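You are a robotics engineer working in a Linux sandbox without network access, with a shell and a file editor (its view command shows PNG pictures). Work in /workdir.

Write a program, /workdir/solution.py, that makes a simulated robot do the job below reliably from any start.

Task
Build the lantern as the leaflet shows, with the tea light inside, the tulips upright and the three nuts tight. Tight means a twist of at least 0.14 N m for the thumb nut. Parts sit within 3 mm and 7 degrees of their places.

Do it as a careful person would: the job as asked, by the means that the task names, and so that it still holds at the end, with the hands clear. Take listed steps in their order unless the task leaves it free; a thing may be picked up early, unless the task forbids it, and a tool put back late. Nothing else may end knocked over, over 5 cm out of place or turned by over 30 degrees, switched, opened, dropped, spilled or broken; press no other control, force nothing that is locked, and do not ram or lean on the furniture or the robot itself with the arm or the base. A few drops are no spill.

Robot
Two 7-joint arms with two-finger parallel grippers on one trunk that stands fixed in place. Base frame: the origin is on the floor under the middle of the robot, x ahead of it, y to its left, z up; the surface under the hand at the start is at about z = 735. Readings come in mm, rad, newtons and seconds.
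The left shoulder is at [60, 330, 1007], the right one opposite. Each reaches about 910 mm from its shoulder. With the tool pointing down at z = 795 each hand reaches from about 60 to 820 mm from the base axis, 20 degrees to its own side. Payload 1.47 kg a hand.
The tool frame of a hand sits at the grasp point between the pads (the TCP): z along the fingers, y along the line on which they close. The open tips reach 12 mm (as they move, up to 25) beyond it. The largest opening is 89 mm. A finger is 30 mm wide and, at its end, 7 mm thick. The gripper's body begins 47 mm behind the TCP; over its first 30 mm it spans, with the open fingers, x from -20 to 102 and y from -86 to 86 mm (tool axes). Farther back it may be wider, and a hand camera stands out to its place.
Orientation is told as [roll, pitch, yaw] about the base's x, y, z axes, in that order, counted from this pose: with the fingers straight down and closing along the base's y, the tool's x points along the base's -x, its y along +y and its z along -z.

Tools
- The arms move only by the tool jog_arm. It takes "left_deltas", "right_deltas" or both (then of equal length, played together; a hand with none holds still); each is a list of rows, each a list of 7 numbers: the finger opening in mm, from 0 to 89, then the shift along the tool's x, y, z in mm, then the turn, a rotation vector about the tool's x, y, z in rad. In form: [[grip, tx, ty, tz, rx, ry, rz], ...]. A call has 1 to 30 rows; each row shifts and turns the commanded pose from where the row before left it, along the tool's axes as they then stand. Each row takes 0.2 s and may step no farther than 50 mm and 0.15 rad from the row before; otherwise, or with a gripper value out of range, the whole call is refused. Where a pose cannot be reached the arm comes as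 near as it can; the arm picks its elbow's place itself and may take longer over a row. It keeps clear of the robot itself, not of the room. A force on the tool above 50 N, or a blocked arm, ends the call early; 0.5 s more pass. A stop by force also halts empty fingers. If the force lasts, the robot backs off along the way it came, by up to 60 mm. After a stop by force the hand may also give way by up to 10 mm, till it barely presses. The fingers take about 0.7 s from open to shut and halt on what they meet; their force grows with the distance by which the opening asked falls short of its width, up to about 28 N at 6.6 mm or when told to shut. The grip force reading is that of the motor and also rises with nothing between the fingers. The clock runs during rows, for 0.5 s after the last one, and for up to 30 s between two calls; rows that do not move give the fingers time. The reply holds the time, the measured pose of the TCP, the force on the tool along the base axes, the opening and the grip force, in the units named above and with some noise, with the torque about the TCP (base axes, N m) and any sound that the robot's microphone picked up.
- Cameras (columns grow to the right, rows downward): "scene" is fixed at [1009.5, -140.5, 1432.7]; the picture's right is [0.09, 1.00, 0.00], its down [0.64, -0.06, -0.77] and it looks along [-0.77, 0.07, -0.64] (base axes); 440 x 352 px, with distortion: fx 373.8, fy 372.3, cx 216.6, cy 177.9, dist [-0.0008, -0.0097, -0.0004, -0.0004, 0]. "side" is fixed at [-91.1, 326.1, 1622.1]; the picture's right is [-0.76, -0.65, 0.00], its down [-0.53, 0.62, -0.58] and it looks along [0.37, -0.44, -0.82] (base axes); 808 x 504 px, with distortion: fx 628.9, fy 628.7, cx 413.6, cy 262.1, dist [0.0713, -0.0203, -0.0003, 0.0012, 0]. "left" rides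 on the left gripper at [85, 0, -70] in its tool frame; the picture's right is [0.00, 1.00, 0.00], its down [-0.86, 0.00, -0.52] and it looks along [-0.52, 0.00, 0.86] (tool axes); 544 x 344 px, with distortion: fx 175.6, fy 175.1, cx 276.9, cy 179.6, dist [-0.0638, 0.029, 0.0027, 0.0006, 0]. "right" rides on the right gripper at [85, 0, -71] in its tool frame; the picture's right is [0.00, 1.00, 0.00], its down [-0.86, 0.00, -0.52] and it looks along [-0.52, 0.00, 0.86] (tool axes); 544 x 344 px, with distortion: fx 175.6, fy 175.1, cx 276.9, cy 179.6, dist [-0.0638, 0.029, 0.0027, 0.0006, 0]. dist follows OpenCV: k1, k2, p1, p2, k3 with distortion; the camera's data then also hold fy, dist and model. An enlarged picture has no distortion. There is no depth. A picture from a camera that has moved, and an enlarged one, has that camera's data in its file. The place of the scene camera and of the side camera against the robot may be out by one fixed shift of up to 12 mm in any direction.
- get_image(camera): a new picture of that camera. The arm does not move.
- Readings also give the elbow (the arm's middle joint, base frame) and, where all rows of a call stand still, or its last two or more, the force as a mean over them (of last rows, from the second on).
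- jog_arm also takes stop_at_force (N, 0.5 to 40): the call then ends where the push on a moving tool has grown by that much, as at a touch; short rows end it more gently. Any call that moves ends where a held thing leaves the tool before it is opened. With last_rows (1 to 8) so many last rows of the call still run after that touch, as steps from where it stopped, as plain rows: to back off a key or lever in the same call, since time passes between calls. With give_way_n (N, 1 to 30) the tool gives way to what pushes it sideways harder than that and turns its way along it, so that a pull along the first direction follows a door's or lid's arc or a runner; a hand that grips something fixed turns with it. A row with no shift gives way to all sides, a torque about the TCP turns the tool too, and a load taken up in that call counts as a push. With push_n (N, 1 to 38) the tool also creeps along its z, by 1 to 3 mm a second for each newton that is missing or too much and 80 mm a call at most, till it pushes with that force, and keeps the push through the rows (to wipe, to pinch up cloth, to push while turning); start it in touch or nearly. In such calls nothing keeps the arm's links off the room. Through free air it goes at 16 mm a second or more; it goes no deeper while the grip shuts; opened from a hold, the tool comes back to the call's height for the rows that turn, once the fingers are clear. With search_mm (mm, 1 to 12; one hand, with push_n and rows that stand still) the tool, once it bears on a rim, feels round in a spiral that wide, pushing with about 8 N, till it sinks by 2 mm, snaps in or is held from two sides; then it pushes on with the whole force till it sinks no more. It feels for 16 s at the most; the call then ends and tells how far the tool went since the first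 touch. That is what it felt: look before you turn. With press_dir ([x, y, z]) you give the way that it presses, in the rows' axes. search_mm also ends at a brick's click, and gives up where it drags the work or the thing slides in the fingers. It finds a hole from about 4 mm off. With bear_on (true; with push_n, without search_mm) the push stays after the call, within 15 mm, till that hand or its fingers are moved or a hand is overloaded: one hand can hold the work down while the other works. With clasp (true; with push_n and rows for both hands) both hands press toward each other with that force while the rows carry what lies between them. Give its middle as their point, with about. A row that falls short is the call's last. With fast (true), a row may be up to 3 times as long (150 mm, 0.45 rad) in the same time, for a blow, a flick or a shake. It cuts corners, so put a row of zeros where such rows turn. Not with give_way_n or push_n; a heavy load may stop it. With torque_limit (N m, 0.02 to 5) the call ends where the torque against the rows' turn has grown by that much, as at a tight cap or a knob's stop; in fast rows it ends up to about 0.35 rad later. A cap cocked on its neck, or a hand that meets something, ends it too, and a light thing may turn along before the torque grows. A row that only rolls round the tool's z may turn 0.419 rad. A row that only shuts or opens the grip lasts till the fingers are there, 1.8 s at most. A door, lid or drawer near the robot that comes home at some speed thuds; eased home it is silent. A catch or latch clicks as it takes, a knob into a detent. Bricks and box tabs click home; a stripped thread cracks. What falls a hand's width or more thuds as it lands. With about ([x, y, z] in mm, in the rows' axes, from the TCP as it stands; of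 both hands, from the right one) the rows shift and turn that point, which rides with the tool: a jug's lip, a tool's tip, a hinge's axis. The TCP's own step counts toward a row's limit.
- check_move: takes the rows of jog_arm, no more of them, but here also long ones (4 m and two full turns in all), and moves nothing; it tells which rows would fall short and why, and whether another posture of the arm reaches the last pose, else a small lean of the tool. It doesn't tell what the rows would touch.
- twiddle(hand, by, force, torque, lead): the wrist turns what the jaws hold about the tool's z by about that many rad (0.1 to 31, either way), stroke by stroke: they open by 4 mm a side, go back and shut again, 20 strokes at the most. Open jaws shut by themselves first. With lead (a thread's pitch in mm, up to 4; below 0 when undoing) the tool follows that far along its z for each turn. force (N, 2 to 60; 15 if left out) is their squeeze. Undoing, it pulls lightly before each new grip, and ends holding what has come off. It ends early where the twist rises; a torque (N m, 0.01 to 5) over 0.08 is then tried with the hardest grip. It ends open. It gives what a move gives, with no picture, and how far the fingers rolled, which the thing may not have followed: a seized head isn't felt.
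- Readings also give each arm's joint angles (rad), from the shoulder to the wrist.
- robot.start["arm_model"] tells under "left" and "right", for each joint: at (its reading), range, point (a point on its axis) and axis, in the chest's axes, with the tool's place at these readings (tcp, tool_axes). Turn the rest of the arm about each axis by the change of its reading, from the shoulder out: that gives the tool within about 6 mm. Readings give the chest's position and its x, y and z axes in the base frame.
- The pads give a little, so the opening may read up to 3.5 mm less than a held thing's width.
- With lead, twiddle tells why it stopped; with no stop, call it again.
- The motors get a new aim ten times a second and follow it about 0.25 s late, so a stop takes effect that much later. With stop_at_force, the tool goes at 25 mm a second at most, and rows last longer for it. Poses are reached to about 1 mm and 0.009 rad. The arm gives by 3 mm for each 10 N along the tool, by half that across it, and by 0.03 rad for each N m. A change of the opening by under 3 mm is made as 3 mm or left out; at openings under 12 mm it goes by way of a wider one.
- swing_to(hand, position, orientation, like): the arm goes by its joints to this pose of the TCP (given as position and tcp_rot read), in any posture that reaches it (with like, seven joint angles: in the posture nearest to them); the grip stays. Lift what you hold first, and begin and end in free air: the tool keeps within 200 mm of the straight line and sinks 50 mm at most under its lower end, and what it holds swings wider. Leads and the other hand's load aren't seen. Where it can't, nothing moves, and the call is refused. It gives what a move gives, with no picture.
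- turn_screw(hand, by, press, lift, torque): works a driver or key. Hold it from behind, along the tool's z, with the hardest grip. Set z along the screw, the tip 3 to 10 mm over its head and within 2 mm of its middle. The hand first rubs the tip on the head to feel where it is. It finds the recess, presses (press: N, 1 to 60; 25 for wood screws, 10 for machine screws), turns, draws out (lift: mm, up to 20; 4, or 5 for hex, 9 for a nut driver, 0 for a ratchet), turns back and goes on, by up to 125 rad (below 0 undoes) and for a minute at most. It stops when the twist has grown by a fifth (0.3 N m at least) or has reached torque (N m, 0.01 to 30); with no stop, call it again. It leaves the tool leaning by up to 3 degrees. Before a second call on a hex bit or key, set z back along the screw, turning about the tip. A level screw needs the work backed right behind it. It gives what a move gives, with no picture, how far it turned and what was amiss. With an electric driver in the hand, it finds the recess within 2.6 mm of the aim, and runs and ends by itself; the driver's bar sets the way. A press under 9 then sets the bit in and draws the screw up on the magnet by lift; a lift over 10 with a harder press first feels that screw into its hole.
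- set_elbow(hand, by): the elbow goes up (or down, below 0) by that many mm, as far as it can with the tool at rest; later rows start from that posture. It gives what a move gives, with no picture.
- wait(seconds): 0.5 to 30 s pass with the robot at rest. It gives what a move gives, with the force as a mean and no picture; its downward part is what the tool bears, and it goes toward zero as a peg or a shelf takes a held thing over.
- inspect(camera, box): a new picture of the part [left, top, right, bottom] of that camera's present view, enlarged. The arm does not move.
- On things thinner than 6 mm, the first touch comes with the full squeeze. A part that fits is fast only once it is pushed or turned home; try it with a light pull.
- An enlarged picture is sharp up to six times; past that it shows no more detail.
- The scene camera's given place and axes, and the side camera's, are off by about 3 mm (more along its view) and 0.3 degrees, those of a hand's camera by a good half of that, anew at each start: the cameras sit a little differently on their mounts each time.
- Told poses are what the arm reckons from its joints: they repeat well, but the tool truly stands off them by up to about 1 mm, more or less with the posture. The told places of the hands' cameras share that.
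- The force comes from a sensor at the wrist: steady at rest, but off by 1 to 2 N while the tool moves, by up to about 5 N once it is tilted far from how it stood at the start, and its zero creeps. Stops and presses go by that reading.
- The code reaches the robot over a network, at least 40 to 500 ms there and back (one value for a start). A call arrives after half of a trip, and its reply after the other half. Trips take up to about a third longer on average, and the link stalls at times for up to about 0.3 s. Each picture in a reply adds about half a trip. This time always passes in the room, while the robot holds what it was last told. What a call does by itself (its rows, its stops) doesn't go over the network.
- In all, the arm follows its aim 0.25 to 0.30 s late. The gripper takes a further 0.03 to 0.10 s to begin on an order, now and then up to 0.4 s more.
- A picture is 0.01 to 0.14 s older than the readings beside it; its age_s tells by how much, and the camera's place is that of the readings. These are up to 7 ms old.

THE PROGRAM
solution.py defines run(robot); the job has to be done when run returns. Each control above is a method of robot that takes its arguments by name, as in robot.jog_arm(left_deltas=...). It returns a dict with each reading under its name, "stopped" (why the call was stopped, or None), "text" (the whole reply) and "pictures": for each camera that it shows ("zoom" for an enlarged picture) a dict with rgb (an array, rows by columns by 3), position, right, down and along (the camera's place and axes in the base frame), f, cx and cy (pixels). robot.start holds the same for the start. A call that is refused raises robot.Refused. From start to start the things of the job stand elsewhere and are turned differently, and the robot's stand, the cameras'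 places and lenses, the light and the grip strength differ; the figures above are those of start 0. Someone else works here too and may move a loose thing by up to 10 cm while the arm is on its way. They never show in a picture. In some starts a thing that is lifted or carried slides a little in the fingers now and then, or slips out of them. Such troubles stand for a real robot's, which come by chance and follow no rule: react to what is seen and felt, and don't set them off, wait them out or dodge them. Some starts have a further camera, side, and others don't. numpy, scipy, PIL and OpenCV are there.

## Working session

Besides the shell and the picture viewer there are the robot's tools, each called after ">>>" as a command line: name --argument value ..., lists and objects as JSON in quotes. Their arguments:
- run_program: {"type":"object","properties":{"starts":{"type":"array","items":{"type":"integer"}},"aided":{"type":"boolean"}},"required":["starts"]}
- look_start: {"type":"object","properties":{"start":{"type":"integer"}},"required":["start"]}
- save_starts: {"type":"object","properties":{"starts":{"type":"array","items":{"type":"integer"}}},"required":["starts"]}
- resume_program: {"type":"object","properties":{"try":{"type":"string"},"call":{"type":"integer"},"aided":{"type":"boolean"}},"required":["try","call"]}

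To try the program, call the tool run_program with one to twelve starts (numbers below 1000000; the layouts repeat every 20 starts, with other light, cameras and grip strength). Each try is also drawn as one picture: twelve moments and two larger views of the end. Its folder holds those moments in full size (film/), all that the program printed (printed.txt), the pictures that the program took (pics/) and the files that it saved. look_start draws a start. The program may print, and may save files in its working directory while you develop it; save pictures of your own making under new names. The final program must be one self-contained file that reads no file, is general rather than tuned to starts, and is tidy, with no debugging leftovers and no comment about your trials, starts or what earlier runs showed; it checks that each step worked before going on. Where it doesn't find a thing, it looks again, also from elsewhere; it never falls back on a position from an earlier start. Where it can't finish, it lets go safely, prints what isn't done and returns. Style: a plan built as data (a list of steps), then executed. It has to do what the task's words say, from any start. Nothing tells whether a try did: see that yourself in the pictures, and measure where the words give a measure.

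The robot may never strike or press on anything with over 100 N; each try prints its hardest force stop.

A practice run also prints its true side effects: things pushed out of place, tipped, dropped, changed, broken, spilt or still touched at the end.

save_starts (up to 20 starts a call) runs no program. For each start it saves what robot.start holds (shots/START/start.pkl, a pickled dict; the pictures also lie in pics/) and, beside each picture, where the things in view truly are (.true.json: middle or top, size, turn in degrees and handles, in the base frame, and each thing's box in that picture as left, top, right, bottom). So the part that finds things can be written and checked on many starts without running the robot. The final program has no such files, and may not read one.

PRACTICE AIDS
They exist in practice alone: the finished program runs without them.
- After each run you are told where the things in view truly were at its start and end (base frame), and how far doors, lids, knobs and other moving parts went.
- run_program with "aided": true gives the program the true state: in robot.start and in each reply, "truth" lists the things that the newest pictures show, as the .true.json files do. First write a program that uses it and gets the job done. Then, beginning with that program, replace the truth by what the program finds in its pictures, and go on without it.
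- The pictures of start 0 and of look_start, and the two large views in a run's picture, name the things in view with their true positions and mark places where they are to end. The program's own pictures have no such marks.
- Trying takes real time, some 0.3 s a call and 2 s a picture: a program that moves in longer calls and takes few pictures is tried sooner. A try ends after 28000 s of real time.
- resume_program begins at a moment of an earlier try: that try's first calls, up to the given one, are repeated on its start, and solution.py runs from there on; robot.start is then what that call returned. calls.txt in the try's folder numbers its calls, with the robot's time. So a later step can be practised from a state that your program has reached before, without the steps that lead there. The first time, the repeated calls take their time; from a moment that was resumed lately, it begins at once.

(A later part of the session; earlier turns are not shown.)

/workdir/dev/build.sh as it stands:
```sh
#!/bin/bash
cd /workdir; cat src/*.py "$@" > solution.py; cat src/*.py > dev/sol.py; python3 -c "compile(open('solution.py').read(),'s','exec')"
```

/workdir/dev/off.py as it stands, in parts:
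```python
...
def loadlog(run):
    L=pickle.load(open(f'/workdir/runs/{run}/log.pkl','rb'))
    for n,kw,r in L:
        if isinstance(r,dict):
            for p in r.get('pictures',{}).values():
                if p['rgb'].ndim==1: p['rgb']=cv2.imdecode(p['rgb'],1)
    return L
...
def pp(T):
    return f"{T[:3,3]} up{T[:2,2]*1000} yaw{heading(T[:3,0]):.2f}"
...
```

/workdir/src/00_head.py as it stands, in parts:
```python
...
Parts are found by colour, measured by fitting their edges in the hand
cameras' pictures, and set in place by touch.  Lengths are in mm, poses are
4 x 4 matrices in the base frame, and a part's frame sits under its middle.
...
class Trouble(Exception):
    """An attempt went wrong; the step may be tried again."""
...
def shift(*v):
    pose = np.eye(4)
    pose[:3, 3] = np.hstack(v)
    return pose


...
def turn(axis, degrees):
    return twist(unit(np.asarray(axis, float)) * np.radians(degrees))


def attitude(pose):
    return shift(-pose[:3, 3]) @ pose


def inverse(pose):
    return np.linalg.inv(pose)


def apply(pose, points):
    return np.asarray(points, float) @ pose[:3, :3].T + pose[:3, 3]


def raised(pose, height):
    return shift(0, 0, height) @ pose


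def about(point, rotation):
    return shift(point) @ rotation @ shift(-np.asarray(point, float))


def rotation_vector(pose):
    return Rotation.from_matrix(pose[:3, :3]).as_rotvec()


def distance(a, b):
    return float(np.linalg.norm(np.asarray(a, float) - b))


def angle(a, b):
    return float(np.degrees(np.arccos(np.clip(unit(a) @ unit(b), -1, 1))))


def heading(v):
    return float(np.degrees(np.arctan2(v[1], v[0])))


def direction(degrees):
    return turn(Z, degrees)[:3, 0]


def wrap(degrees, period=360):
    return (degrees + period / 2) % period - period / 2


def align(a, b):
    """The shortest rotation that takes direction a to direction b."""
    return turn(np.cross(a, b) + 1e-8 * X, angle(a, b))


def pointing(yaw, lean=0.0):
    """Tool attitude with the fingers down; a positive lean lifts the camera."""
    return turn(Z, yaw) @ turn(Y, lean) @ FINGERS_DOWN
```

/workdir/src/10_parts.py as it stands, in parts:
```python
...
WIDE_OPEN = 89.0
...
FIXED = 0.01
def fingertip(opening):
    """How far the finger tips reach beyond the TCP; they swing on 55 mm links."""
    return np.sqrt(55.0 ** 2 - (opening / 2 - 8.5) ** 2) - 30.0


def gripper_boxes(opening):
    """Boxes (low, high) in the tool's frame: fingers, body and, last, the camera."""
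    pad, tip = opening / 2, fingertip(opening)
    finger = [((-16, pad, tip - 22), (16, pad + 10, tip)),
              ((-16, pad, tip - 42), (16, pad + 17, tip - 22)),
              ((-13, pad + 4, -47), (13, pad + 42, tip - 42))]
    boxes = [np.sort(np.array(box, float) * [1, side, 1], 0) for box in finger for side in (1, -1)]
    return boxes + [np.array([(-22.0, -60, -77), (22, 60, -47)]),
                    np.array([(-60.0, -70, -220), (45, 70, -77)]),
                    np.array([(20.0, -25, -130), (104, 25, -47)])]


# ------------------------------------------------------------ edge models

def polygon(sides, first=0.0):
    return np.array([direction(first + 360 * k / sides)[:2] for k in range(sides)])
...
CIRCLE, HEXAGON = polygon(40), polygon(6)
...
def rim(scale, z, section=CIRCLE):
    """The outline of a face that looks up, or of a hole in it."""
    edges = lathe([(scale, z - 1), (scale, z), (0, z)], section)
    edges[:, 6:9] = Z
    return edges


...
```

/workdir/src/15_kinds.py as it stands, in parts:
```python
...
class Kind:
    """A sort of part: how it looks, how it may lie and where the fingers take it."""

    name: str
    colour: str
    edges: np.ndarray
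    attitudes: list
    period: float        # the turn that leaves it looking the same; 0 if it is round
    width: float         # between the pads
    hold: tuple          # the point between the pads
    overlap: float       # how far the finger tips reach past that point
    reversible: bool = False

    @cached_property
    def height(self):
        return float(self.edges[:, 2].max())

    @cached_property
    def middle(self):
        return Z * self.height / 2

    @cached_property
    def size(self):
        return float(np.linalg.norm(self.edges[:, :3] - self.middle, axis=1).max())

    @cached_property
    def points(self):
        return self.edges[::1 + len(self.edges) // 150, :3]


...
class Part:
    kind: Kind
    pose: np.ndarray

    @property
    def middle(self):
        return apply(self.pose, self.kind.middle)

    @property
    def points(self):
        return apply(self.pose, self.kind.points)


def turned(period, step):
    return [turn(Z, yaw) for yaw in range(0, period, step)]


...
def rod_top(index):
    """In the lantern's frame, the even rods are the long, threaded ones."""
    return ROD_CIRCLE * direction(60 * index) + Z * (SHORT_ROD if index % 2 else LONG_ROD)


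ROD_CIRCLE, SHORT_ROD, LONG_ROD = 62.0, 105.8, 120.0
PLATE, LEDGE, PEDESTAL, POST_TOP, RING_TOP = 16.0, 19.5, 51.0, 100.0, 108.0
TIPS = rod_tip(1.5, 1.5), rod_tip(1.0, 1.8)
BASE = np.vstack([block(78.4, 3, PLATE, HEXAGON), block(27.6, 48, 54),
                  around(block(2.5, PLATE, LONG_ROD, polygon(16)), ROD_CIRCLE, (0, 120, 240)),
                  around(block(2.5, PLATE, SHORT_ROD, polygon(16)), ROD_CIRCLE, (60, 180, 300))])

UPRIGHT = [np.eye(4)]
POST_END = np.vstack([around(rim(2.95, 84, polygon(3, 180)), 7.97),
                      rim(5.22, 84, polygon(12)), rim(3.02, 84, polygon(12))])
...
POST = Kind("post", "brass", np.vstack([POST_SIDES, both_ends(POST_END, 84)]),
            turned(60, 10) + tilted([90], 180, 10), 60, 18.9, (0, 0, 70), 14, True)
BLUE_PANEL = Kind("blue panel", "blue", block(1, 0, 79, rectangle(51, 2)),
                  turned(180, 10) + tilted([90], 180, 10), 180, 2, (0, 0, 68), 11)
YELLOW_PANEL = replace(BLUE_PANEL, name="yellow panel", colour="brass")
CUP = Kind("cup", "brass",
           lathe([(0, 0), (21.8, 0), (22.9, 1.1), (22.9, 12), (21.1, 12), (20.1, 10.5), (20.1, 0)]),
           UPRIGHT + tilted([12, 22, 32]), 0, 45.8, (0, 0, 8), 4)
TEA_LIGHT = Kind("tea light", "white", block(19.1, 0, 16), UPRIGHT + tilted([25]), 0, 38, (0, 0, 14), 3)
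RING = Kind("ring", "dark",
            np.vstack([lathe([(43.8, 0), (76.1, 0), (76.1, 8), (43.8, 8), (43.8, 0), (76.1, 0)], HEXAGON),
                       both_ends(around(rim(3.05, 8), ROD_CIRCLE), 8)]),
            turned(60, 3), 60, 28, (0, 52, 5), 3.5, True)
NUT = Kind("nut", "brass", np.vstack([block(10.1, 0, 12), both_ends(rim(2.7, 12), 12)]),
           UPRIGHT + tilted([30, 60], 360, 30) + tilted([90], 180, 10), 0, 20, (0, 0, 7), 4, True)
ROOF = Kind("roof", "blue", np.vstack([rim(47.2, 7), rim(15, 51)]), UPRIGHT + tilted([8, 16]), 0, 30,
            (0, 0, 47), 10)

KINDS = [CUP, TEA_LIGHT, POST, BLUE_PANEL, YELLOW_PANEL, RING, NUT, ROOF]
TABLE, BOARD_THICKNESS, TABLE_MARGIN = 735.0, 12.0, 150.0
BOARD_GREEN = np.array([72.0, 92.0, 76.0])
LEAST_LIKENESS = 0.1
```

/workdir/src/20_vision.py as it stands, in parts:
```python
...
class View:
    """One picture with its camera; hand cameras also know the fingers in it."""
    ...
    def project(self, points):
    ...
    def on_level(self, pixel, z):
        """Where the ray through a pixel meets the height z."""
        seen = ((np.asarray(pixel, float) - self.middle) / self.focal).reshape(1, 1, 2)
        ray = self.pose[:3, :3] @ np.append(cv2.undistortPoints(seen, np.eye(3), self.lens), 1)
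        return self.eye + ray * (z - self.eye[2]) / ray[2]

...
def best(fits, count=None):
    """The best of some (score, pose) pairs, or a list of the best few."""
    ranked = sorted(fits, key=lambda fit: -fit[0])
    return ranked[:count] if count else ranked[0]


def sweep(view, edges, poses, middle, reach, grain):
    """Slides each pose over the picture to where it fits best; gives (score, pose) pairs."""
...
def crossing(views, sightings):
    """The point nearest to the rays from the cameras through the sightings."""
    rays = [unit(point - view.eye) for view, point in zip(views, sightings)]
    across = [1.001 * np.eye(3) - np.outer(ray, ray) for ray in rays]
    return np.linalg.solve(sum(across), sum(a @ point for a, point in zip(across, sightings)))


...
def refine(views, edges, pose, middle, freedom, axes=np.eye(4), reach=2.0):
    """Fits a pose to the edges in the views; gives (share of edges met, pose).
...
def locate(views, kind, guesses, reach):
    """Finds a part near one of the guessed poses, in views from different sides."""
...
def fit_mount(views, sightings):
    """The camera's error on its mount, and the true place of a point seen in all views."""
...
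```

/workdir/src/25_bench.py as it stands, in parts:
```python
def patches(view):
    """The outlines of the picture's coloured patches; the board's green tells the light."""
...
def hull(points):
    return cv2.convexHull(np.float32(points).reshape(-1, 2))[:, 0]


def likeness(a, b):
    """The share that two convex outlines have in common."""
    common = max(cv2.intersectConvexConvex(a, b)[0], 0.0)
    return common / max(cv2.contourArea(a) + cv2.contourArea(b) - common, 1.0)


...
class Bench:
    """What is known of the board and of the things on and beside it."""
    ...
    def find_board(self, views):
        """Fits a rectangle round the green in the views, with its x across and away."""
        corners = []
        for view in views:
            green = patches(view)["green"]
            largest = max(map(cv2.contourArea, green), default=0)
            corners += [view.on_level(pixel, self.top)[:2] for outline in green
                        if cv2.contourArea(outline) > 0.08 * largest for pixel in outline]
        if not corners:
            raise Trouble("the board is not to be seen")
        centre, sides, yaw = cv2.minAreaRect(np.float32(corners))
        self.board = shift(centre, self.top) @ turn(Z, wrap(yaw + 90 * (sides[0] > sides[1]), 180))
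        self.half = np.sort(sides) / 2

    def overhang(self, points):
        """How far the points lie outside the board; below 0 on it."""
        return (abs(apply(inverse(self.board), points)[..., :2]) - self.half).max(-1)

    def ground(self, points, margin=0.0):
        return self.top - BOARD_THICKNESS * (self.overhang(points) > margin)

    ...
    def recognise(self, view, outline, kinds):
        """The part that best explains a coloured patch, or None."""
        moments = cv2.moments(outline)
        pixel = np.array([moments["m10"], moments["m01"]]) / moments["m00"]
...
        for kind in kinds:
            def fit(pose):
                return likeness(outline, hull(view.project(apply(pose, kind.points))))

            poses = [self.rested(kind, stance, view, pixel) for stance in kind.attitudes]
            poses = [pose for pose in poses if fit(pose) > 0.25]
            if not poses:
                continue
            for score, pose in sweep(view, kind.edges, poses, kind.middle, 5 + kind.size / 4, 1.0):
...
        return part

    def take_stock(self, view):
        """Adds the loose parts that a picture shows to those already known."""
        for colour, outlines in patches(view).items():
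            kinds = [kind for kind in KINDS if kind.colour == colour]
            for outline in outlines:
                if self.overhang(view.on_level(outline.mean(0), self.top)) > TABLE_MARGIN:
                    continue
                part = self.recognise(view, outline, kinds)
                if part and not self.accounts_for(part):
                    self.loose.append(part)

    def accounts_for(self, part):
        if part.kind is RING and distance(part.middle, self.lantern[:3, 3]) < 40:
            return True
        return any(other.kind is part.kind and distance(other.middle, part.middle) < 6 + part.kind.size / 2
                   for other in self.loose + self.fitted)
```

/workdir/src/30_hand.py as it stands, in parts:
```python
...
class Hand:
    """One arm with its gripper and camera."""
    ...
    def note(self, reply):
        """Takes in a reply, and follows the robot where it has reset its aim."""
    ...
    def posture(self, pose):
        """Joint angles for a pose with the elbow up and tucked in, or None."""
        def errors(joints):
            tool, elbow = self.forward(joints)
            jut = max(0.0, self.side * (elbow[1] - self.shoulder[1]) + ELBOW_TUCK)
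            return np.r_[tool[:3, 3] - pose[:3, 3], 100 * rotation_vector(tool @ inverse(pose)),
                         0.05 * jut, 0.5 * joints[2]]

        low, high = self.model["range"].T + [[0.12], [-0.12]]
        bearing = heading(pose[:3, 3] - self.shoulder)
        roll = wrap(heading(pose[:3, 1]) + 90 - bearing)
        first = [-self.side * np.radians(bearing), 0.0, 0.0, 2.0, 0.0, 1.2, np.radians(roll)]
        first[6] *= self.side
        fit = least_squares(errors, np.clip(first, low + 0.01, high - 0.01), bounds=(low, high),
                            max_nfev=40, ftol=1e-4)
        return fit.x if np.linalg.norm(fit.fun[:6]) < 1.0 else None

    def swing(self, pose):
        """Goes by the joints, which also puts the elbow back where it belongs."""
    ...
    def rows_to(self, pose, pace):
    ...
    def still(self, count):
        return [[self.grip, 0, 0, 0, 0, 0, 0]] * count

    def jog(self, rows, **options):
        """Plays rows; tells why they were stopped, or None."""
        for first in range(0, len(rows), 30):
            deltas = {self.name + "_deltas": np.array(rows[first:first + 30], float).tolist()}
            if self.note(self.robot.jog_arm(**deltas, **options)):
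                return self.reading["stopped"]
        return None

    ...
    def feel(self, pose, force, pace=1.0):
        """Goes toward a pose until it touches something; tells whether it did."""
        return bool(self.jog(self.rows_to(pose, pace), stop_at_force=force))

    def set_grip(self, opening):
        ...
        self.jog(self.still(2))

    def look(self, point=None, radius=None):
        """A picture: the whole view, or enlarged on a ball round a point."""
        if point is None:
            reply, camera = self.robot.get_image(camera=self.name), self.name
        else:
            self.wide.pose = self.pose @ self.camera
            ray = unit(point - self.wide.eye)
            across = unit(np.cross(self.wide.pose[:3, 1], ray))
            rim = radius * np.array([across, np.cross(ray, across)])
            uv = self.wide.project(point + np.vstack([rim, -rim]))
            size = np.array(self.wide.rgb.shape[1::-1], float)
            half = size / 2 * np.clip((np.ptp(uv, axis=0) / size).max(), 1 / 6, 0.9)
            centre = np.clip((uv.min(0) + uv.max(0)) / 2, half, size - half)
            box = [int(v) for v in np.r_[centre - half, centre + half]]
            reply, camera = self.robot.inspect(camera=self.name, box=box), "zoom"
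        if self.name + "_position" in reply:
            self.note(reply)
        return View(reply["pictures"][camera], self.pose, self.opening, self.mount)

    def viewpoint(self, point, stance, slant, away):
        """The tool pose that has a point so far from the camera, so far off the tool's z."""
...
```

```bash
cd /workdir && python3 - <<'E'
s=open('/workdir/src/25_bench.py').read()
i=s.index('    def take_stock')
s=s[:i]+'''    def take_stock(self, view):
        """Adds the loose parts that a picture shows to those already known."""
        seen = [self.recognise(view, outline, [kind for kind in KINDS if kind.colour == colour])
                for colour, outlines in patches(view).items() for outline in outlines
                if self.within_bounds(view.on_level(outline.mean(0), self.top + 15))]
        for part in sorted(filter(None, seen), key=lambda part: (-part.kind.size, -part.merit)):
            pixel = np.float32(view.project(part.middle))
            larger = [other.points for other in self.loose + self.fitted
                      if other.kind is part.kind or (other.kind.size > part.kind.size and other.kind is not RING)]
            larger += [apply(self.lantern, BASE[:, :3])] * (part.kind is RING)
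            if all(cv2.pointPolygonTest(hull(view.project(points)), pixel, False) < 0 for points in larger):
                self.loose.append(part)

    def within_bounds(self, point):
        x, y, _ = apply(inverse(self.board), point)
        return -self.half[0] - 55 < x < self.half[0] + 25 and abs(y) < self.half[1] + TABLE_MARGIN

    def obstacles(self, part, near):
        """Points on all that stands near a place, but for the given part."""
        leaflet = [(self.half[0] + 15 + 0.6 * z, y, z) for z in range(0, 240, 15) for y in range(-300, 400, 15)]
        points = np.vstack([apply(self.lantern, BASE_AND_JIG), apply(self.board, leaflet)]
                           + [other.points for other in self.loose + self.fitted if other is not part]
                           + [holder.points[holder.points[:, 2] < self.top + 18] for holder in self.holders])
        return points[np.linalg.norm(points - near, axis=1) < 260]

    def headroom(self, points):
        return float((points[:, 2] - self.ground(points, 2.0)).min())


'''
s=s.replace('''        merit, part = 0.0, None
''','''        parts = []
''').replace('''            if not poses:
                continue
            for score, pose in sweep(view, kind.edges, poses, kind.middle, 5 + kind.size / 4, 1.0):
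                if score * fit(pose) > max(merit, LEAST_LIKENESS):
                    merit, part = score * fit(pose), Part(kind, pose)
        if part: part.merit = merit  #DEV
        return part
''','''            fits = sweep(view, kind.edges, poses, kind.middle, 5 + kind.size / 4, 1.0) if poses else []
            parts += [Part(kind, pose, score * fit(pose)) for score, pose in fits]
        return max((part for part in parts if part.merit > LEAST_MERIT), key=lambda part: part.merit, default=None)
''')
open('/workdir/src/25_bench.py','w').write(s)
s=open('/workdir/src/15_kinds.py').read()
s=s.replace('LEAST_LIKENESS','LEAST_MERIT').replace('''    pose: np.ndarray

''','''    pose: np.ndarray
    merit: float = 1.0

''').replace('''
UPRIGHT =''','''BASE_AND_JIG = np.vstack([BASE[::5], rim(90, 8, HEXAGON)[::3]])[:, :3]

UPRIGHT =''').replace('''    reversible: bool = False
''','''    lean: float          # how far the fingers may lean while they fit it
    steady: float        # the tilt from which it falls back on its foot
    reversible: bool = False
''').replace('(0, 0, 70), 14, True','(0, 0, 70), 14, 60, 0, True').replace('(0, 0, 68), 11)','(0, 0, 68), 11, 15, 0)').replace('(0, 0, 8), 4)','(0, 0, 8), 4, 0, 20)').replace('(0, 0, 14), 3)','(0, 0, 14), 3, 0, 20)').replace('3.5, True','3.5, 0, 10, True').replace('(0, 0, 7), 4, True','(0, 0, 6), 3, 0, 30, True').replace('(0, 0, 47), 10)','(0, 0, 47), 10, 15, 10)')
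open('/workdir/src/15_kinds.py','w').write(s)
s=open('/workdir/src/10_parts.py').read()
s=s.replace('''def gripper_boxes''','''@cache
def gripper_boxes''').replace('''

# ------------------------------------------------------------ edge models''','''

@cache
def gripper_points(opening):
    lattice = np.array(list(product(np.linspace(0, 1, 9), (0, 1), np.linspace(0, 1, 5))))
    return np.vstack([low + lattice * (high - low) for low, high in gripper_boxes(opening)])


def clearance(tool, opening, points):
    """The least gap between the points and the gripper on its way in along its z."""
    points = apply(inverse(tool), points)
    gaps = [np.maximum(np.maximum(low - 200 * Z - points, points - high), 0)
            for low, high in gripper_boxes(opening)]
    return float(np.linalg.norm(gaps, axis=2).min(initial=99.0))


# ------------------------------------------------------------ edge models''')
open('/workdir/src/10_parts.py','w').write(s)
s=open('/workdir/src/30_hand.py').read()
s=s.replace('''        if point is None:
''','''        self.note(self.robot.wait(seconds=0.6))
        if point is None:
''').replace('''        if self.name + "_position" in reply:
            self.note(reply)
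''','').replace('''        bearing = heading''','''        low[3] = 0.7
        bearing = heading''')
s=s.rstrip()+'''

    def peer(self, eye, point, radius):
        """Looks at a ball from a place, with the fingers down and out of the way."""
        now = heading(self.aim[:3, 1]) - 90
        for yaw in sorted(range(0, 360, 30), key=lambda a: abs(wrap(a - now)) + 0.8 * abs(a - 180)):
            pose = shift(eye) @ pointing(yaw) @ shift(-self.camera[:3, 3])
            x, _, z = (point - eye) @ pose[:3, :3]
            if -0.8 < (x - radius) / z and (x + radius) / z < 0.22 and self.posture(pose) is not None:
                self.swing(pose)
                return self.look(point, radius)
        raise Trouble("the camera cannot get a view of it")

    def settle(self, pose):
        """Goes to a pose and takes out what the arm is off by."""
        self.move(pose)
        for _ in range(3):
            self.jog(self.still(1))
            error = pose[:3, 3] - self.pose[:3, 3]
            if np.linalg.norm(error[:2]) < 0.6:
                break
            self.jog(self.rows_to(shift(error) @ self.aim, 10))


'''
open('/workdir/src/30_hand.py','w').write(s)
E
sed -i 's/^from functools import .*/from functools import cache, cached_property/' src/00_head.py
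cat > src/40_moves.py <<'E'
# --------------------------------------------------------- choosing a grip

CRUISE, CARRY = 175.0, 145.0
FINGER_ROOM, RELEASE_ROOM, FLOOR_GAP = 20.0, 12.0, 1.2


@dataclass
class Move:
    """One way to take a part somewhere: the hand, its pose in the part's frame, the goal."""

    hand: Hand
    grip: np.ndarray
    goal: np.ndarray


def spins(kind):
    return turned(360, kind.period or 15)


def grips(kind, most_lean):
    """Gives (cost, tool pose in the part's frame, lean) for the ways to hold a part."""
    ribs = turn(Z, 30 if kind is POST else 0)
    faces = turned(360, 180) if kind is RING else UPRIGHT
    leans = range(-most_lean, most_lean + 1, 15)
    for face, lean, aside in product(faces, leans, (0, -8, 8) if most_lean > 60 else (0,)):
        grip = (ribs @ shift(kind.hold) @ face @ pointing(0, lean)
                @ shift(aside, 0, kind.overlap - fingertip(kind.width)))
        yield abs(lean) / 30 + abs(aside) / 8, grip, lean


def likes(part):
    """All the poses that leave the part looking as it lies."""
    kind = part.kind
    ends = UPRIGHT + [about(kind.middle, turn(Y, 180))] * kind.reversible
    return [part.pose @ end @ spin for end in ends for spin in spins(kind)]


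def strain(hand, tool):
    """How awkward a pose is for a hand."""
    stretch = np.linalg.norm((tool[:3, 3] - hand.shoulder)[:2])
    bearing = heading(tool[:3, 3] - hand.shoulder)
    roll = abs(wrap(heading(tool[:3, 1]) + 90 - bearing))
    return (angle(tool[:3, 2], -Z) / 30) ** 2 + (roll / 130) ** 2 + ((stretch - 400) / 200) ** 2


class Planner:
    """Weighs the ways to take a part from where it lies to where it should go."""

    def __init__(self, bench, hands, part):
        self.bench, self.hands, self.part, self.kind = bench, hands, part, part.kind

    def crowding(self, tool, room, obstacles):
        opening = self.kind.width + room
        gap = clearance(tool, opening, obstacles)
        low = self.bench.headroom(apply(tool, gripper_points(opening))) < FLOOR_GAP - 0.1
        return np.inf if low or gap < 1.5 else max(0.0, 10 - gap) / 4

    def picks(self, most_lean):
        """Gives (cost, hand, the part's pose, grip, lean), the easiest first."""
        kind, found = self.kind, []
        obstacles = self.bench.obstacles(self.part, self.part.middle)
        for pose, (cost, grip, lean) in product(likes(self.part), grips(kind, most_lean)):
            tool = pose @ grip
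            if tool[2, 2] > -0.45 or abs(tool[2, 1]) > 0.3:
                continue
            lift = max(0.0, FLOOR_GAP - self.bench.headroom(apply(tool, gripper_points(kind.width))))
            tool = raised(tool, lift)
            x, _, z = apply(inverse(tool) @ pose, kind.hold)
            if abs(x) > 11 or z > fingertip(kind.width) - 1:
                continue
            cost += lift / 4 + self.crowding(tool, FINGER_ROOM, obstacles)
            found += [(cost + strain(hand, tool), hand, pose, inverse(pose) @ tool, lean)
                      for hand in self.hands if cost < np.inf]
        return sorted(found, key=lambda pick: pick[0])[:60]

    def choose(self, most_lean, goals, near):
        """The easiest move whose two ends are clear and within reach, or None."""
        obstacles, options = self.bench.obstacles(self.part, near), []
        for cost, hand, pose, grip, lean in self.picks(most_lean):
            options += [(cost + extra + strain(hand, goal @ grip), pose, Move(hand, grip, goal))
                        for extra, goal in goals(hand, grip, lean)]
        choice, least = None, np.inf
        for cost, pose, move in sorted(options, key=lambda option: option[0]):
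            if cost < least:
                cost += self.crowding(move.goal @ move.grip, RELEASE_ROOM, obstacles)
            if cost < least and all(self.reaches(move, end) for end in (pose, move.goal)):
                choice, least, self.part.pose = move, cost, pose
        return choice

    def reaches(self, move, pose):
        lifts = 0, self.bench.top + CARRY - apply(pose, self.kind.points)[:, 2].min()
        return all(move.hand.posture(raised(pose @ move.grip, lift)) is not None for lift in lifts)

    def to_seat(self, seat):
        def goals(hand, grip, lean):
            return [(0, hand.lantern @ seat @ spin) for spin in spins(self.kind)]

        return self.choose(self.kind.lean, goals, (self.bench.lantern @ seat)[:3, 3])

    def to_rest(self):
        """A move that leaves the part on its foot in a free place on the board."""
        bench, kind = self.bench, self.kind
        obstacles = bench.obstacles(self.part, self.part.middle)[:, :2]
        spots = [np.append(self.part.middle[:2] + step, bench.top)
                 for step in product(range(-160, 161, 20), repeat=2)]

        def room(spot):
            gap = np.linalg.norm(obstacles - spot[:2], axis=1).min(initial=999)
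            return min(gap, -bench.overhang(spot), kind.size + 70) - distance(spot, self.part.middle) / 20

        def goals(hand, grip, lean):
            for yaw, left in product(turned(360, 30), {0, np.clip(lean, -kind.steady, kind.steady)}):
                goal = shift(spot) @ yaw @ turn(Y, -left)
                hang = -bench.headroom(apply(goal, kind.points))
                drop = max(0.0, FLOOR_GAP - bench.headroom(apply(goal @ grip, gripper_points(kind.width))) - hang)
                yield drop / 4 + abs(left) / 30, raised(goal, hang + drop)

        spot = max(spots, key=room)
        return self.choose(90, goals, spot)


E
cat > src/50_build.py <<'E'
# ---------------------------------------------------------------- the work

CALIBRATION = [(0, 0, 0, 150), (0, 0, 28, 170), (0, 0, 10, 260), (0, 30, 15, 170), (0, -20, 18, 220),
               (90, 0, 15, 150), (180, 0, 15, 150), (90, 0, 15, 280)]
STATIONS = [((200, 230, 340), (-10, 230, 30), 150), ((30, -260, 400), (-25, -260, 0), 195),
            ((30, -10, 400), (-25, -10, 0), 195), ((250, 280, 270), (50, 280, 30), 110),
            ((130, -330, 340), (-40, -330, 0), 170), ((130, -60, 340), (-40, -60, 0), 170),
            ((30, 280, 400), (-25, 280, 0), 195)]


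class Builder:
    """Carries out the steps with the two hands, one at a time."""

    def __init__(self, robot):
        self.robot = robot
        self.hands = [Hand(robot, "left"), Hand(robot, "right")]
        self.bench = Bench()
        self.hand = None

    def use(self, hand):
        """Makes room for a hand by parking the other."""
        if hand is not self.hand:
            self.park(self.hands[hand is self.hands[0]])
            self.hand = hand
        return hand

    def nearer(self, point):
        return min(self.hands, key=lambda hand: distance(hand.shoulder, point) - 120 * (hand is self.hand))

    def rise(self, hand):
        lack = self.bench.top + CRUISE - hand.aim[2, 3]
        if lack > 10:
            hand.move(raised(hand.aim, lack))

    def park(self, hand):
        self.rise(hand)
        y = self.bench.board[1, 3] + 390 * hand.side
        hand.swing(shift(380, y, self.bench.top + 380) @ pointing(hand.yaw))

    def survey(self, station):
        eye, point = apply(self.bench.board, station[:2])
        hand = self.use(self.nearer(point))
        hand.set_grip(WIDE_OPEN)
        hand.swing(shift(eye) @ pointing(180) @ shift(-hand.camera[:3, 3]))
        return hand.look(point, station[2])

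    def find_base(self, view):
        fits = []
        for outline in patches(view)["dark"]:
            spot = view.on_level(cv2.minEnclosingCircle(outline)[0], self.bench.top + PLATE) - PLATE * Z
            if likeness(outline, hull(view.project(spot + rim(75, PLATE)[:, :3]))) > 0.4:
                fits += sweep(view, BASE, [shift(spot) @ yaw for yaw in turned(120, 2)], PLATE * Z, 25, 1.0)
        if not fits:
            raise Trouble("the lantern's base is not to be seen")
        return refine([view], BASE, best(fits)[1], PLATE * Z, [3, 3, FIXED, FIXED, FIXED, 3])[1]

    def sight_rod(self, hand, point, yaw, lean, slant, away):
        pose = hand.viewpoint(point, pointing(yaw, lean), slant, away)
        if hand.posture(pose) is None:
            return None
        hand.swing(pose)
        view = hand.look(point, 10)
        fits = [refine([view], tip, sweep(view, tip, [shift(point)], 0 * Z, 9, 0.15)[0][1], 0 * Z,
                       [2, 2, 2] + [FIXED] * 3, reach=0.6) for tip in TIPS]
        score, found = best(fits)
        log('rod', round(score, 2), found[:3, 3] - point)
        return (view, view.on_level(view.project(found[:3, 3]), point[2])) if score > 0.3 else None

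    def calibrate(self, hand):
        """Learns how the hand's camera sits, and where the rods stand for this arm."""
        lantern, sightings = self.bench.lantern, []
        first = min(range(6), key=lambda k: distance(apply(lantern, rod_top(k)), hand.shoulder))
        tip = apply(lantern, rod_top(first))
        self.use(hand)
        for roll, *rest in CALIBRATION:
            sightings += filter(None, [self.sight_rod(hand, tip, hand.yaw + roll * hand.side, *rest)])
            tip = crossing(*zip(*sightings)) if sightings else tip
        if len(sightings) < 5:
            raise Trouble("the rods are not to be seen")
        hand.mount, tip = fit_mount(*zip(*sightings))
        if (tip[2] - self.bench.top > (SHORT_ROD + LONG_ROD) / 2) == first % 2:
            lantern, first = lantern @ turn(Z, 60), first - 1
        lantern = shift(tip - apply(lantern, rod_top(first))) @ lantern
        tops = [apply(lantern, rod_top(k)) for k in range(6)]
        found = [(top, self.sight_rod(hand, top, hand.yaw + 45 * hand.side, 0, 0, 150)) for top in tops]
        told, seen = np.array([(top, sighting[1]) for top, sighting in found if sighting]).swapaxes(0, 1)
        spin = np.mean([wrap(heading(a) - heading(b)) for a, b in zip(seen - seen.mean(0), told - told.mean(0))])
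        change = shift(seen.mean(0)) @ turn(Z, spin) @ shift(-told.mean(0))
        log('calib', hand.name, hand.mount[:3, 3], rotation_vector(hand.mount) * 1000, change @ lantern, np.linalg.norm(apply(change, told) - seen, axis=1))
        if len(seen) < 4 or abs(apply(change, told) - seen).max() > 1.0:
            raise Trouble("the rods do not stand as on the leaflet")
        hand.lantern = self.bench.lantern = change @ lantern
        self.bench.top = hand.lantern[2, 3]

    def get_ready(self):
        bench = self.bench
        bench.find_board([View(self.robot.get_image(camera="scene")["pictures"]["scene"])])
        bench.lantern = self.find_base(self.survey(STATIONS[2]))
        for hand in sorted(self.hands, key=lambda hand: hand is not self.hand):
            self.calibrate(hand)
        views = [self.survey(station) for station in STATIONS[:3]]
        bench.find_board(views)
        for view in views:
            bench.take_stock(view)
        log('stock', [(p.kind.name, round(p.merit, 2), p.middle.round()) for p in bench.loose])

    def views_of(self, hand, part, spare):
        """Two pictures of a part, from either side."""
        height = self.bench.top + CRUISE - hand.camera[2, 3] - part.middle[2]
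        height = max(height, 3.2 * part.kind.size)
        aside = 0.27 * height * direction(heading(part.pose[:3, 0]) + 90)
        eyes = [part.middle + height * Z + aside, part.middle + height * Z - aside]
        eyes.sort(key=lambda eye: distance(eye, apply(hand.aim, hand.camera[:3, 3])))
        return [hand.peer(eye, part.middle, part.kind.size * 0.8 + spare) for eye in eyes]

    def measure(self, part):
        """Takes a close look at a loose part; tells whether it is there."""
        kind = part.kind
        views = self.views_of(self.use(self.nearer(part.middle)), part, 20)
        guesses = [part.pose] + [shift(part.middle) @ stance @ shift(-kind.middle) for stance in kind.attitudes]
        score, pose = locate(views, kind, guesses, 8 + kind.size / 3)
        log('measure', kind.name, round(score, 2), pose, 'moved', apply(pose, kind.middle) - part.middle)
        if kind.reversible and pose[2, 2] < 0:
            pose = pose @ about(kind.middle, turn(Y, 180))
        if angle(pose[:3, 2], Z) < (1.5 if kind is RING else 5):
            pose = about(apply(pose, kind.hold), align(pose[:3, 2], Z)) @ pose
        elif not kind.period:
            pose = pose @ turn(Z, heading(pose[2, :2]))
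        part.pose = pose
        return score > 0.3 and -5 < self.bench.headroom(part.points) < 8

    def find(self, kind):
        """A loose part of this kind; looks the bench over again if none is where it was."""
        for station in [None] + STATIONS:
            if station:
                self.bench.take_stock(self.survey(station))
            for part in sorted(self.bench.loose, key=lambda part: -part.merit):
                if part.kind is kind:
                    if self.measure(part):
                        return part
                    self.bench.loose.remove(part)
        raise Trouble(f"no {kind.name} is to be seen")

    def pick(self, part, move):
        """Takes a part up; gives its pose in the tool's frame."""
        hand, kind, bench = self.use(move.hand), part.kind, self.bench
        back = shift(0, 0, -kind.height + kind.hold[2] - kind.overlap - 18)
        above = part.pose @ move.grip @ back
        hand.set_grip(max(kind.width + FINGER_ROOM, 60))
        hand.swing(raised(above, max(0, bench.top + CRUISE - above[2, 3])))
        hand.move(above)
        view = hand.look(part.middle, kind.size + 6)
        score, pose = refine([view], kind.edges, part.pose, kind.middle, [2, 2, 0.2, FIXED, FIXED, 1 if kind.period else FIXED])
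        log('last look', round(score, 2), pose[:3, 3] - part.pose[:3, 3], 'tool', part.pose @ move.grip)
        if score < 0.2:
            raise Trouble("it has been moved")
        hand.set_grip(kind.width + FINGER_ROOM)
        tool = part.pose @ move.grip
        if hand.feel(tool, 6, 5) and distance(hand.pose[:3, 3], tool[:3, 3]) > 3:
            raise Trouble("the fingers met something on their way down")
        hand.set_grip(0)
        log('grip', hand.opening, hand.force)
        if abs(hand.opening - kind.width) > min(4.0, 0.6 * kind.width):
            raise Trouble("the fingers did not get hold of it")
        hand.load = hand.opening
        held = shift((inverse(hand.pose) @ tool)[:3, 3] * [1, 0, 1]) @ turn(Y, np.degrees(rotation_vector(inverse(hand.pose) @ tool)[1])) @ inverse(move.grip)
        bench.loose.remove(part)
        if kind.height > 70 and part.pose[2, 2] > 0.9:
            bench.holders.append(part)
        self.look_in_hand(hand, kind, held)  #DEV
        hand.move(raised(hand.aim, 25), pace=10)
        hand.move(raised(hand.aim, bench.top + CARRY - part.points[:, 2].min() - 25))
        return held

    def look_in_hand(self, hand, kind, held):
        pose = hand.pose @ held
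        view = hand.look(apply(pose, kind.middle), kind.size + 8)
        score, pose = refine([view], kind.edges, hand.pose @ held, kind.middle, [0.5, 0.5, 0.5, 0.2, 0.2, 0.5 if kind.period else FIXED], hand.pose)
        seen = inverse(hand.pose) @ pose
        log('in hand', round(score, 2), seen[:3, 3] - held[:3, 3], np.degrees(rotation_vector(seen @ inverse(held))), hand.opening, hand.force, keep=(kind.name, held, hand.mount))
        return held

    def bring(self, move, kind, held):
        lift = self.bench.top + CARRY - apply(move.goal, kind.points)[:, 2].min()
        move.hand.swing(raised(move.goal @ inverse(held), lift))

    def let_go(self, hand):
        hand.load = None
        hand.set_grip(hand.opening + RELEASE_ROOM)
        hand.move(hand.aim @ shift(0, 0, -30), pace=15)
        self.rise(hand)

    def set_down(self, part):
        move = Planner(self.bench, self.hands, part).to_rest()
        if move is None:
            raise Trouble("the fingers cannot get at it")
        held = self.pick(part, move)
        log('rest', move.goal, 'tool', move.goal @ inverse(held))
        self.bring(move, part.kind, held)
        move.hand.move(raised(move.goal @ inverse(held), 20))
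        move.hand.feel(raised(move.hand.aim, -21), 4, 3)
        self.let_go(move.hand)
        self.bench.loose.append(Part(part.kind, shift(apply(move.goal, part.kind.middle)[:2], self.bench.top)))

    def lower(self, hand, tool, entry):
        """Lowers the held part into its seat, feeling round wherever it catches."""
        hand.settle(raised(tool, entry + 5))
        for _ in range(4):
            touched = hand.feel(raised(hand.aim, tool[2, 3] - 3 - hand.aim[2, 3]), 5, 2.5)
            log('lower', touched, hand.pose[:3, 3] - tool[:3, 3], hand.force)
            if hand.pose[2, 3] - tool[2, 3] < 1.8:
                return
            stopped = hand.jog(hand.still(8), push_n=6, search_mm=4, press_dir=(-hand.aim[2, :3]).tolist())
            hand.aim = shift(hand.pose[:3, 3]) @ attitude(tool)
            log('search', stopped, hand.pose[:3, 3] - tool[:3, 3], hand.force)
        raise Trouble("it does not go down into its place")

    def screw(self, hand):
        hand.load = None
        for _ in range(6):
            reply = self.robot.twiddle(hand=hand.name, by=31, force=15, torque=0.2, lead=0.8)
            hand.note(reply)
            hand.aim, hand.grip = hand.pose, hand.opening
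            log('twiddle', hand.pose, {k: v for k, v in reply.items() if not k.startswith(('left', 'right_', 'chest', 'truth', 'text'))})
            if reply["stopped"]:
                return

    def check(self, hand, part):
        views = self.views_of(hand, part, 8)
        kind = part.kind
        edges = kind.edges[kind.edges[:, 2] > kind.height - 2] if kind.height > 70 else kind.edges
        score, pose = refine(views, edges, part.pose, kind.middle, [2, 2, 3, 1, 1, 5 if kind.period else FIXED])
        log('check', kind.name, round(score, 2), apply(pose, kind.middle) - part.middle, np.degrees(rotation_vector(pose @ inverse(part.pose))))

    def attempt(self, step):
        part = self.find(step.kind)
        move = Planner(self.bench, self.hands, part).to_seat(step.seat)
        if move is None:
            self.set_down(part)
            return False
        hand, held = move.hand, self.pick(part, move)
        self.bring(move, step.kind, held)
        held = self.look_in_hand(hand, step.kind, held)
        self.lower(hand, raised(move.goal, step.thread) @ inverse(held), step.entry)
        if step.thread:
            self.screw(hand)
        self.let_go(hand)
        part = Part(step.kind, move.goal)
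        self.check(hand, part)
        self.bench.fitted.append(part)
        return True

    def carry_out(self, step):
        for _ in range(6):
            log('==', step.title)
            try:
                if self.attempt(step):
                    return True
            except Trouble as trouble:
                print(f"{step.title}: {trouble}")
                log('TROUBLE', trouble, self.hand.reading['stopped'], self.hand.pose)
                self.let_go(self.hand)
                self.hand.look()  #DEV
                if 'to be seen' in str(trouble): break  #DEV
        return False


E
cat > src/60_plan.py <<'E'
# ---------------------------------------------------------------- the plan

@dataclass(frozen=True)
class Step:
    title: str
    kind: Kind
    seat: np.ndarray     # in the lantern's frame
    entry: float         # how far above the seat the part begins to engage
    thread: float = 0.0  # how far it is screwed down


def corner(index, height):
    return turn(Z, 60 * index) @ shift(ROD_CIRCLE, 0, height) @ turn(Z, 30)


def side(index, height):
    """The side that follows a corner anticlockwise, seen from above."""
    return turn(Z, 60 * index + 30) @ shift(ROD_CIRCLE * np.sqrt(0.75), 0, height) @ turn(Z, 90)


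PLAN = [
    Step("cup on the pedestal", CUP, shift(0, 0, PEDESTAL), 4),
    Step("tea light in the cup", TEA_LIGHT, shift(0, 0, PEDESTAL + 2), 10),
    *[Step(f"post {k + 1}", POST, corner(k, PLATE), rod_top(k)[2] - PLATE) for k in range(6)],
    *[Step(f"blue panel {k + 1}", BLUE_PANEL, side(2 * k + 1, LEDGE), POST_TOP - LEDGE) for k in range(3)],
    *[Step(f"yellow panel {k + 1}", YELLOW_PANEL, side(2 * k, LEDGE), POST_TOP - LEDGE) for k in range(3)],
    Step("top ring", RING, shift(0, 0, POST_TOP), LONG_ROD - POST_TOP),
    *[Step(f"nut {k + 1}", NUT, corner(2 * k, RING_TOP), 1, LONG_ROD - RING_TOP - 1) for k in range(3)],
    Step("roof", ROOF, shift(0, 0, RING_TOP - 6), 6),
]


def run(robot):
    builder = Builder(robot)
    builder.get_ready()
    for step in PLAN:
        if not builder.carry_out(step):
            print("not done:", step.title)
E
cat > dev/rec.py <<'E'


# ---- dev recorder
import pickle as _pk, time as _tm
_out=open('out.txt','w',buffering=1);_keep={}
def log(*a,keep=None):
    def f(x):
        if isinstance(x,np.ndarray):
            if x.shape==(4,4):
                if x[2,2]<-.3: return f"<{f(x[:3,3])} yaw{(heading(x[:3,1])-90)%360:.0f} lean{np.degrees(np.arcsin(x[2,0])):.0f}/{np.degrees(np.arcsin(x[2,1])):.0f}>"
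                return f"<{f(x[:3,3])} tilt{angle(x[:3,2],Z):.1f}@{heading(x[:3,2]):.0f} yaw{heading(x[:3,0]):.1f}>"
            return '['+' '.join(f'{v:.1f}' for v in x.ravel())+']'
        if isinstance(x,(list,tuple)): return '('+' '.join(map(f,x))+')'
        if isinstance(x,float): return f'{x:.2f}'
        return str(x)
    if keep is not None: _keep[len(_R.log)-1]=(a[0],keep)
    print(len(_R.log)-1,*map(f,a),file=_out)
class _Rec:
    def __init__(s,robot): s.r=robot; s.start=robot.start; s.Refused=robot.Refused; s.log=[('start',{},robot.start)]
    def __getattr__(s,n):
        f=getattr(s.r,n)
        def g(**kw):
            try: r=f(**kw)
            except s.Refused as e:
                s.log.append((n,kw,str(e))); print('REFUSED',n,str(e)[:150]); log('REFUSED',n,e); raise
            q=dict(r);q['pictures']={k:dict(p,rgb=cv2.imencode('.png',p['rgb'])[1].ravel()) for k,p in r.get('pictures',{}).items()}
            s.log.append((n,kw,q))
            for k in r:
                if 'leant' in k: print('   !! call',len(s.log)-1,k,r[k])
                if 'leant' in k or 'sound' in k or 'heard' in k: log('!!',k,r[k])
            return r
        return g
_run=run
def run(robot):
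    R=_Rec(robot); globals()['_R']=R
    try: _run(R)
    finally:
        log('cpu',_tm.process_time())
        _pk.dump(R.log,open('log.pkl','wb'));_pk.dump(_keep,open('keep.pkl','wb'))
E
dev/build.sh dev/rec.py
cat > /tmp/c.py <<'E'
from off import *
sol.log=lambda *a,**k:None
L=loadlog('011_start4');V=views(L);vs=[V[k] for k in sorted(V)][2:]
class F:
    start=L[0][2]
    def get_image(s,camera): return L[0][2]
B=Builder(F());b=B.bench;b.find_board([vs[0],vs[3]]);b.lantern=B.find_base(vs[4]);print(pp(b.lantern))
for h in B.hands: h.lantern=b.lantern
for i in(0,3,4): b.take_stock(vs[i])
def tl(x): return f"<{x[:3,3]} yaw{(heading(x[:3,1])-90)%360:.0f} lean{np.degrees(np.arcsin(x[2,0])):.0f}/{np.degrees(np.arcsin(x[2,1])):.0f}>"
for st in PLAN:
    ps=[p for p in b.loose if p.kind is st.kind]
    if not ps: print('none',st.title);continue
    p=ps[0];t=time.time()
    if not p.kind.period and p.pose[2,2]<.99: p.pose=p.pose@turn(Z,heading(p.pose[2,:2]))
    m=Planner(b,B.hands,p).to_seat(st.seat);w='seat'
    if m is None: m=Planner(b,B.hands,p).to_rest();w='rest'
    print(st.title,w,f'{time.time()-t:.1f}s',m and (m.hand.name,tl(p.pose@m.grip),tl(m.goal@m.grip),round(b.headroom(apply(m.goal,p.kind.points)),1)))
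    b.loose.remove(p);b.fitted.append(Part(p.kind,b.lantern@st.seat))
E
dev/py /tmp/c.py
```

```text
[572.62  48.91 747.  ] up[-0.01  0.  ] yaw90.18
cup on the pedestal seat 0.6s ('right', '<[ 439.91 -109.39  782.55] yaw169 lean-15/-15>', '<[571.78  49.13 827.22] yaw210 lean0/0>', 51.0)
tea light in the cup seat 0.4s ('left', '<[335.16 -10.67 774.76] yaw138 lean17/-17>', '<[572.62  48.91 834.99] yaw150 lean0/-0>', 53.0)
post 1 seat 0.1s ('left', '<[449.2  228.27 827.99] yaw90 lean0/0>', '<[572.42 110.91 843.99] yaw150 lean0/-0>', 16.0)
post 2 seat 0.1s ('left', '<[599.02 177.81 827.99] yaw210 lean0/0>', '<[518.83  79.75 843.99] yaw150 lean0/-0>', 16.0)
post 3 seat 0.1s ('left', '<[514.02 177.69 827.99] yaw210 lean0/0>', '<[519.02  17.75 843.99] yaw150 lean0/-0>', 16.0)
post 4 seat 0.1s ('left', '<[429.27 178.31 827.99] yaw150 lean0/0>', '<[572.81 -13.09 843.99] yaw150 lean0/-0>', 16.0)
post 5 seat 0.1s ('left', '<[534.29 227.78 827.99] yaw150 lean0/0>', '<[626.41  18.08 843.99] yaw150 lean0/-0>', 16.0)
post 6 seat 0.1s ('left', '<[619.42 228.4  827.99] yaw150 lean0/0>', '<[626.21  80.08 843.99] yaw150 lean0/-0>', 16.0)
blue panel 1 seat 0.1s ('left', '<[435.36 297.46 828.49] yaw90 lean0/0>', '<[518.92  48.75 847.99] yaw90 lean0/-0>', 19.5)
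blue panel 2 seat 0.1s ('left', '<[541.53 377.42 828.49] yaw270 lean0/0>', '<[599.61   2.5  847.99] yaw210 lean0/0>', 19.5)
blue panel 3 seat 0.1s ('left', '<[607.72 297.15 828.49] yaw90 lean0/0>', '<[599.32  95.5  847.99] yaw150 lean0/-0>', 19.5)
yellow panel 1 seat 0.1s ('left', '<[626.6  376.35 828.49] yaw270 lean0/0>', '<[545.62  95.33 847.99] yaw210 lean0/0>', 19.5)
yellow panel 2 seat 0.1s ('left', '<[456.19 378.04 828.49] yaw270 lean0/0>', '<[545.91   2.33 847.99] yaw150 lean0/-0>', 19.5)
yellow panel 3 seat 0.1s ('left', '<[523.12 297.24 828.49] yaw90 lean0/0>', '<[626.31  49.08 847.99] yaw90 lean0/-0>', 19.5)
top ring seat 0.2s ('right', '<[ 597.56 -180.14  773.22] yaw171 lean0/0>', '<[546.76   3.8  873.22] yaw150 lean0/-0>', 100.0)
nut 1 rest 4.3s ('left', '<[ 351.97 -303.05  765.83] yaw10 lean-30/-0>', '<[ 458.06 -252.94  777.83] yaw120 lean30/-0>', 0.7)
nut 2 rest 0.1s ('right', '<[ 353.87 -137.5   765.83] yaw180 lean30/0>', '<[ 473.06 -132.77  777.83] yaw210 lean-30/-0>', 0.7)
nut 3 rest 0.2s ('right', '<[ 514.24 -381.04  765.83] yaw100 lean-30/0>', '<[ 482.88 -270.21  777.83] yaw180 lean30/-0>', 0.7)
roof seat 0.1s ('right', '<[ 603.97 -344.61  801.61] yaw180 lean0/0>', '<[572.62  48.91 910.61] yaw210 lean0/0>', 109.0)
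```

```bash
cd /workdir && python3 - <<'E'
s=open('src/40_moves.py').read()
s=s.replace("+ 90 - bearing))","+ 90 - bearing) + 35 * hand.side)")
s=s.replace("""        self.bench, self.hands, self.part, self.kind = bench, hands, part, part.kind
""","""        self.bench, self.part, self.kind = bench, part, part.kind
        self.hands = [hand for hand in hands if hand.side * (part.middle[1] - bench.board[1, 3]) > -200]
""")
open('src/40_moves.py','w').write(s)
E
dev/build.sh dev/rec.py
```

```text
(no output)
```

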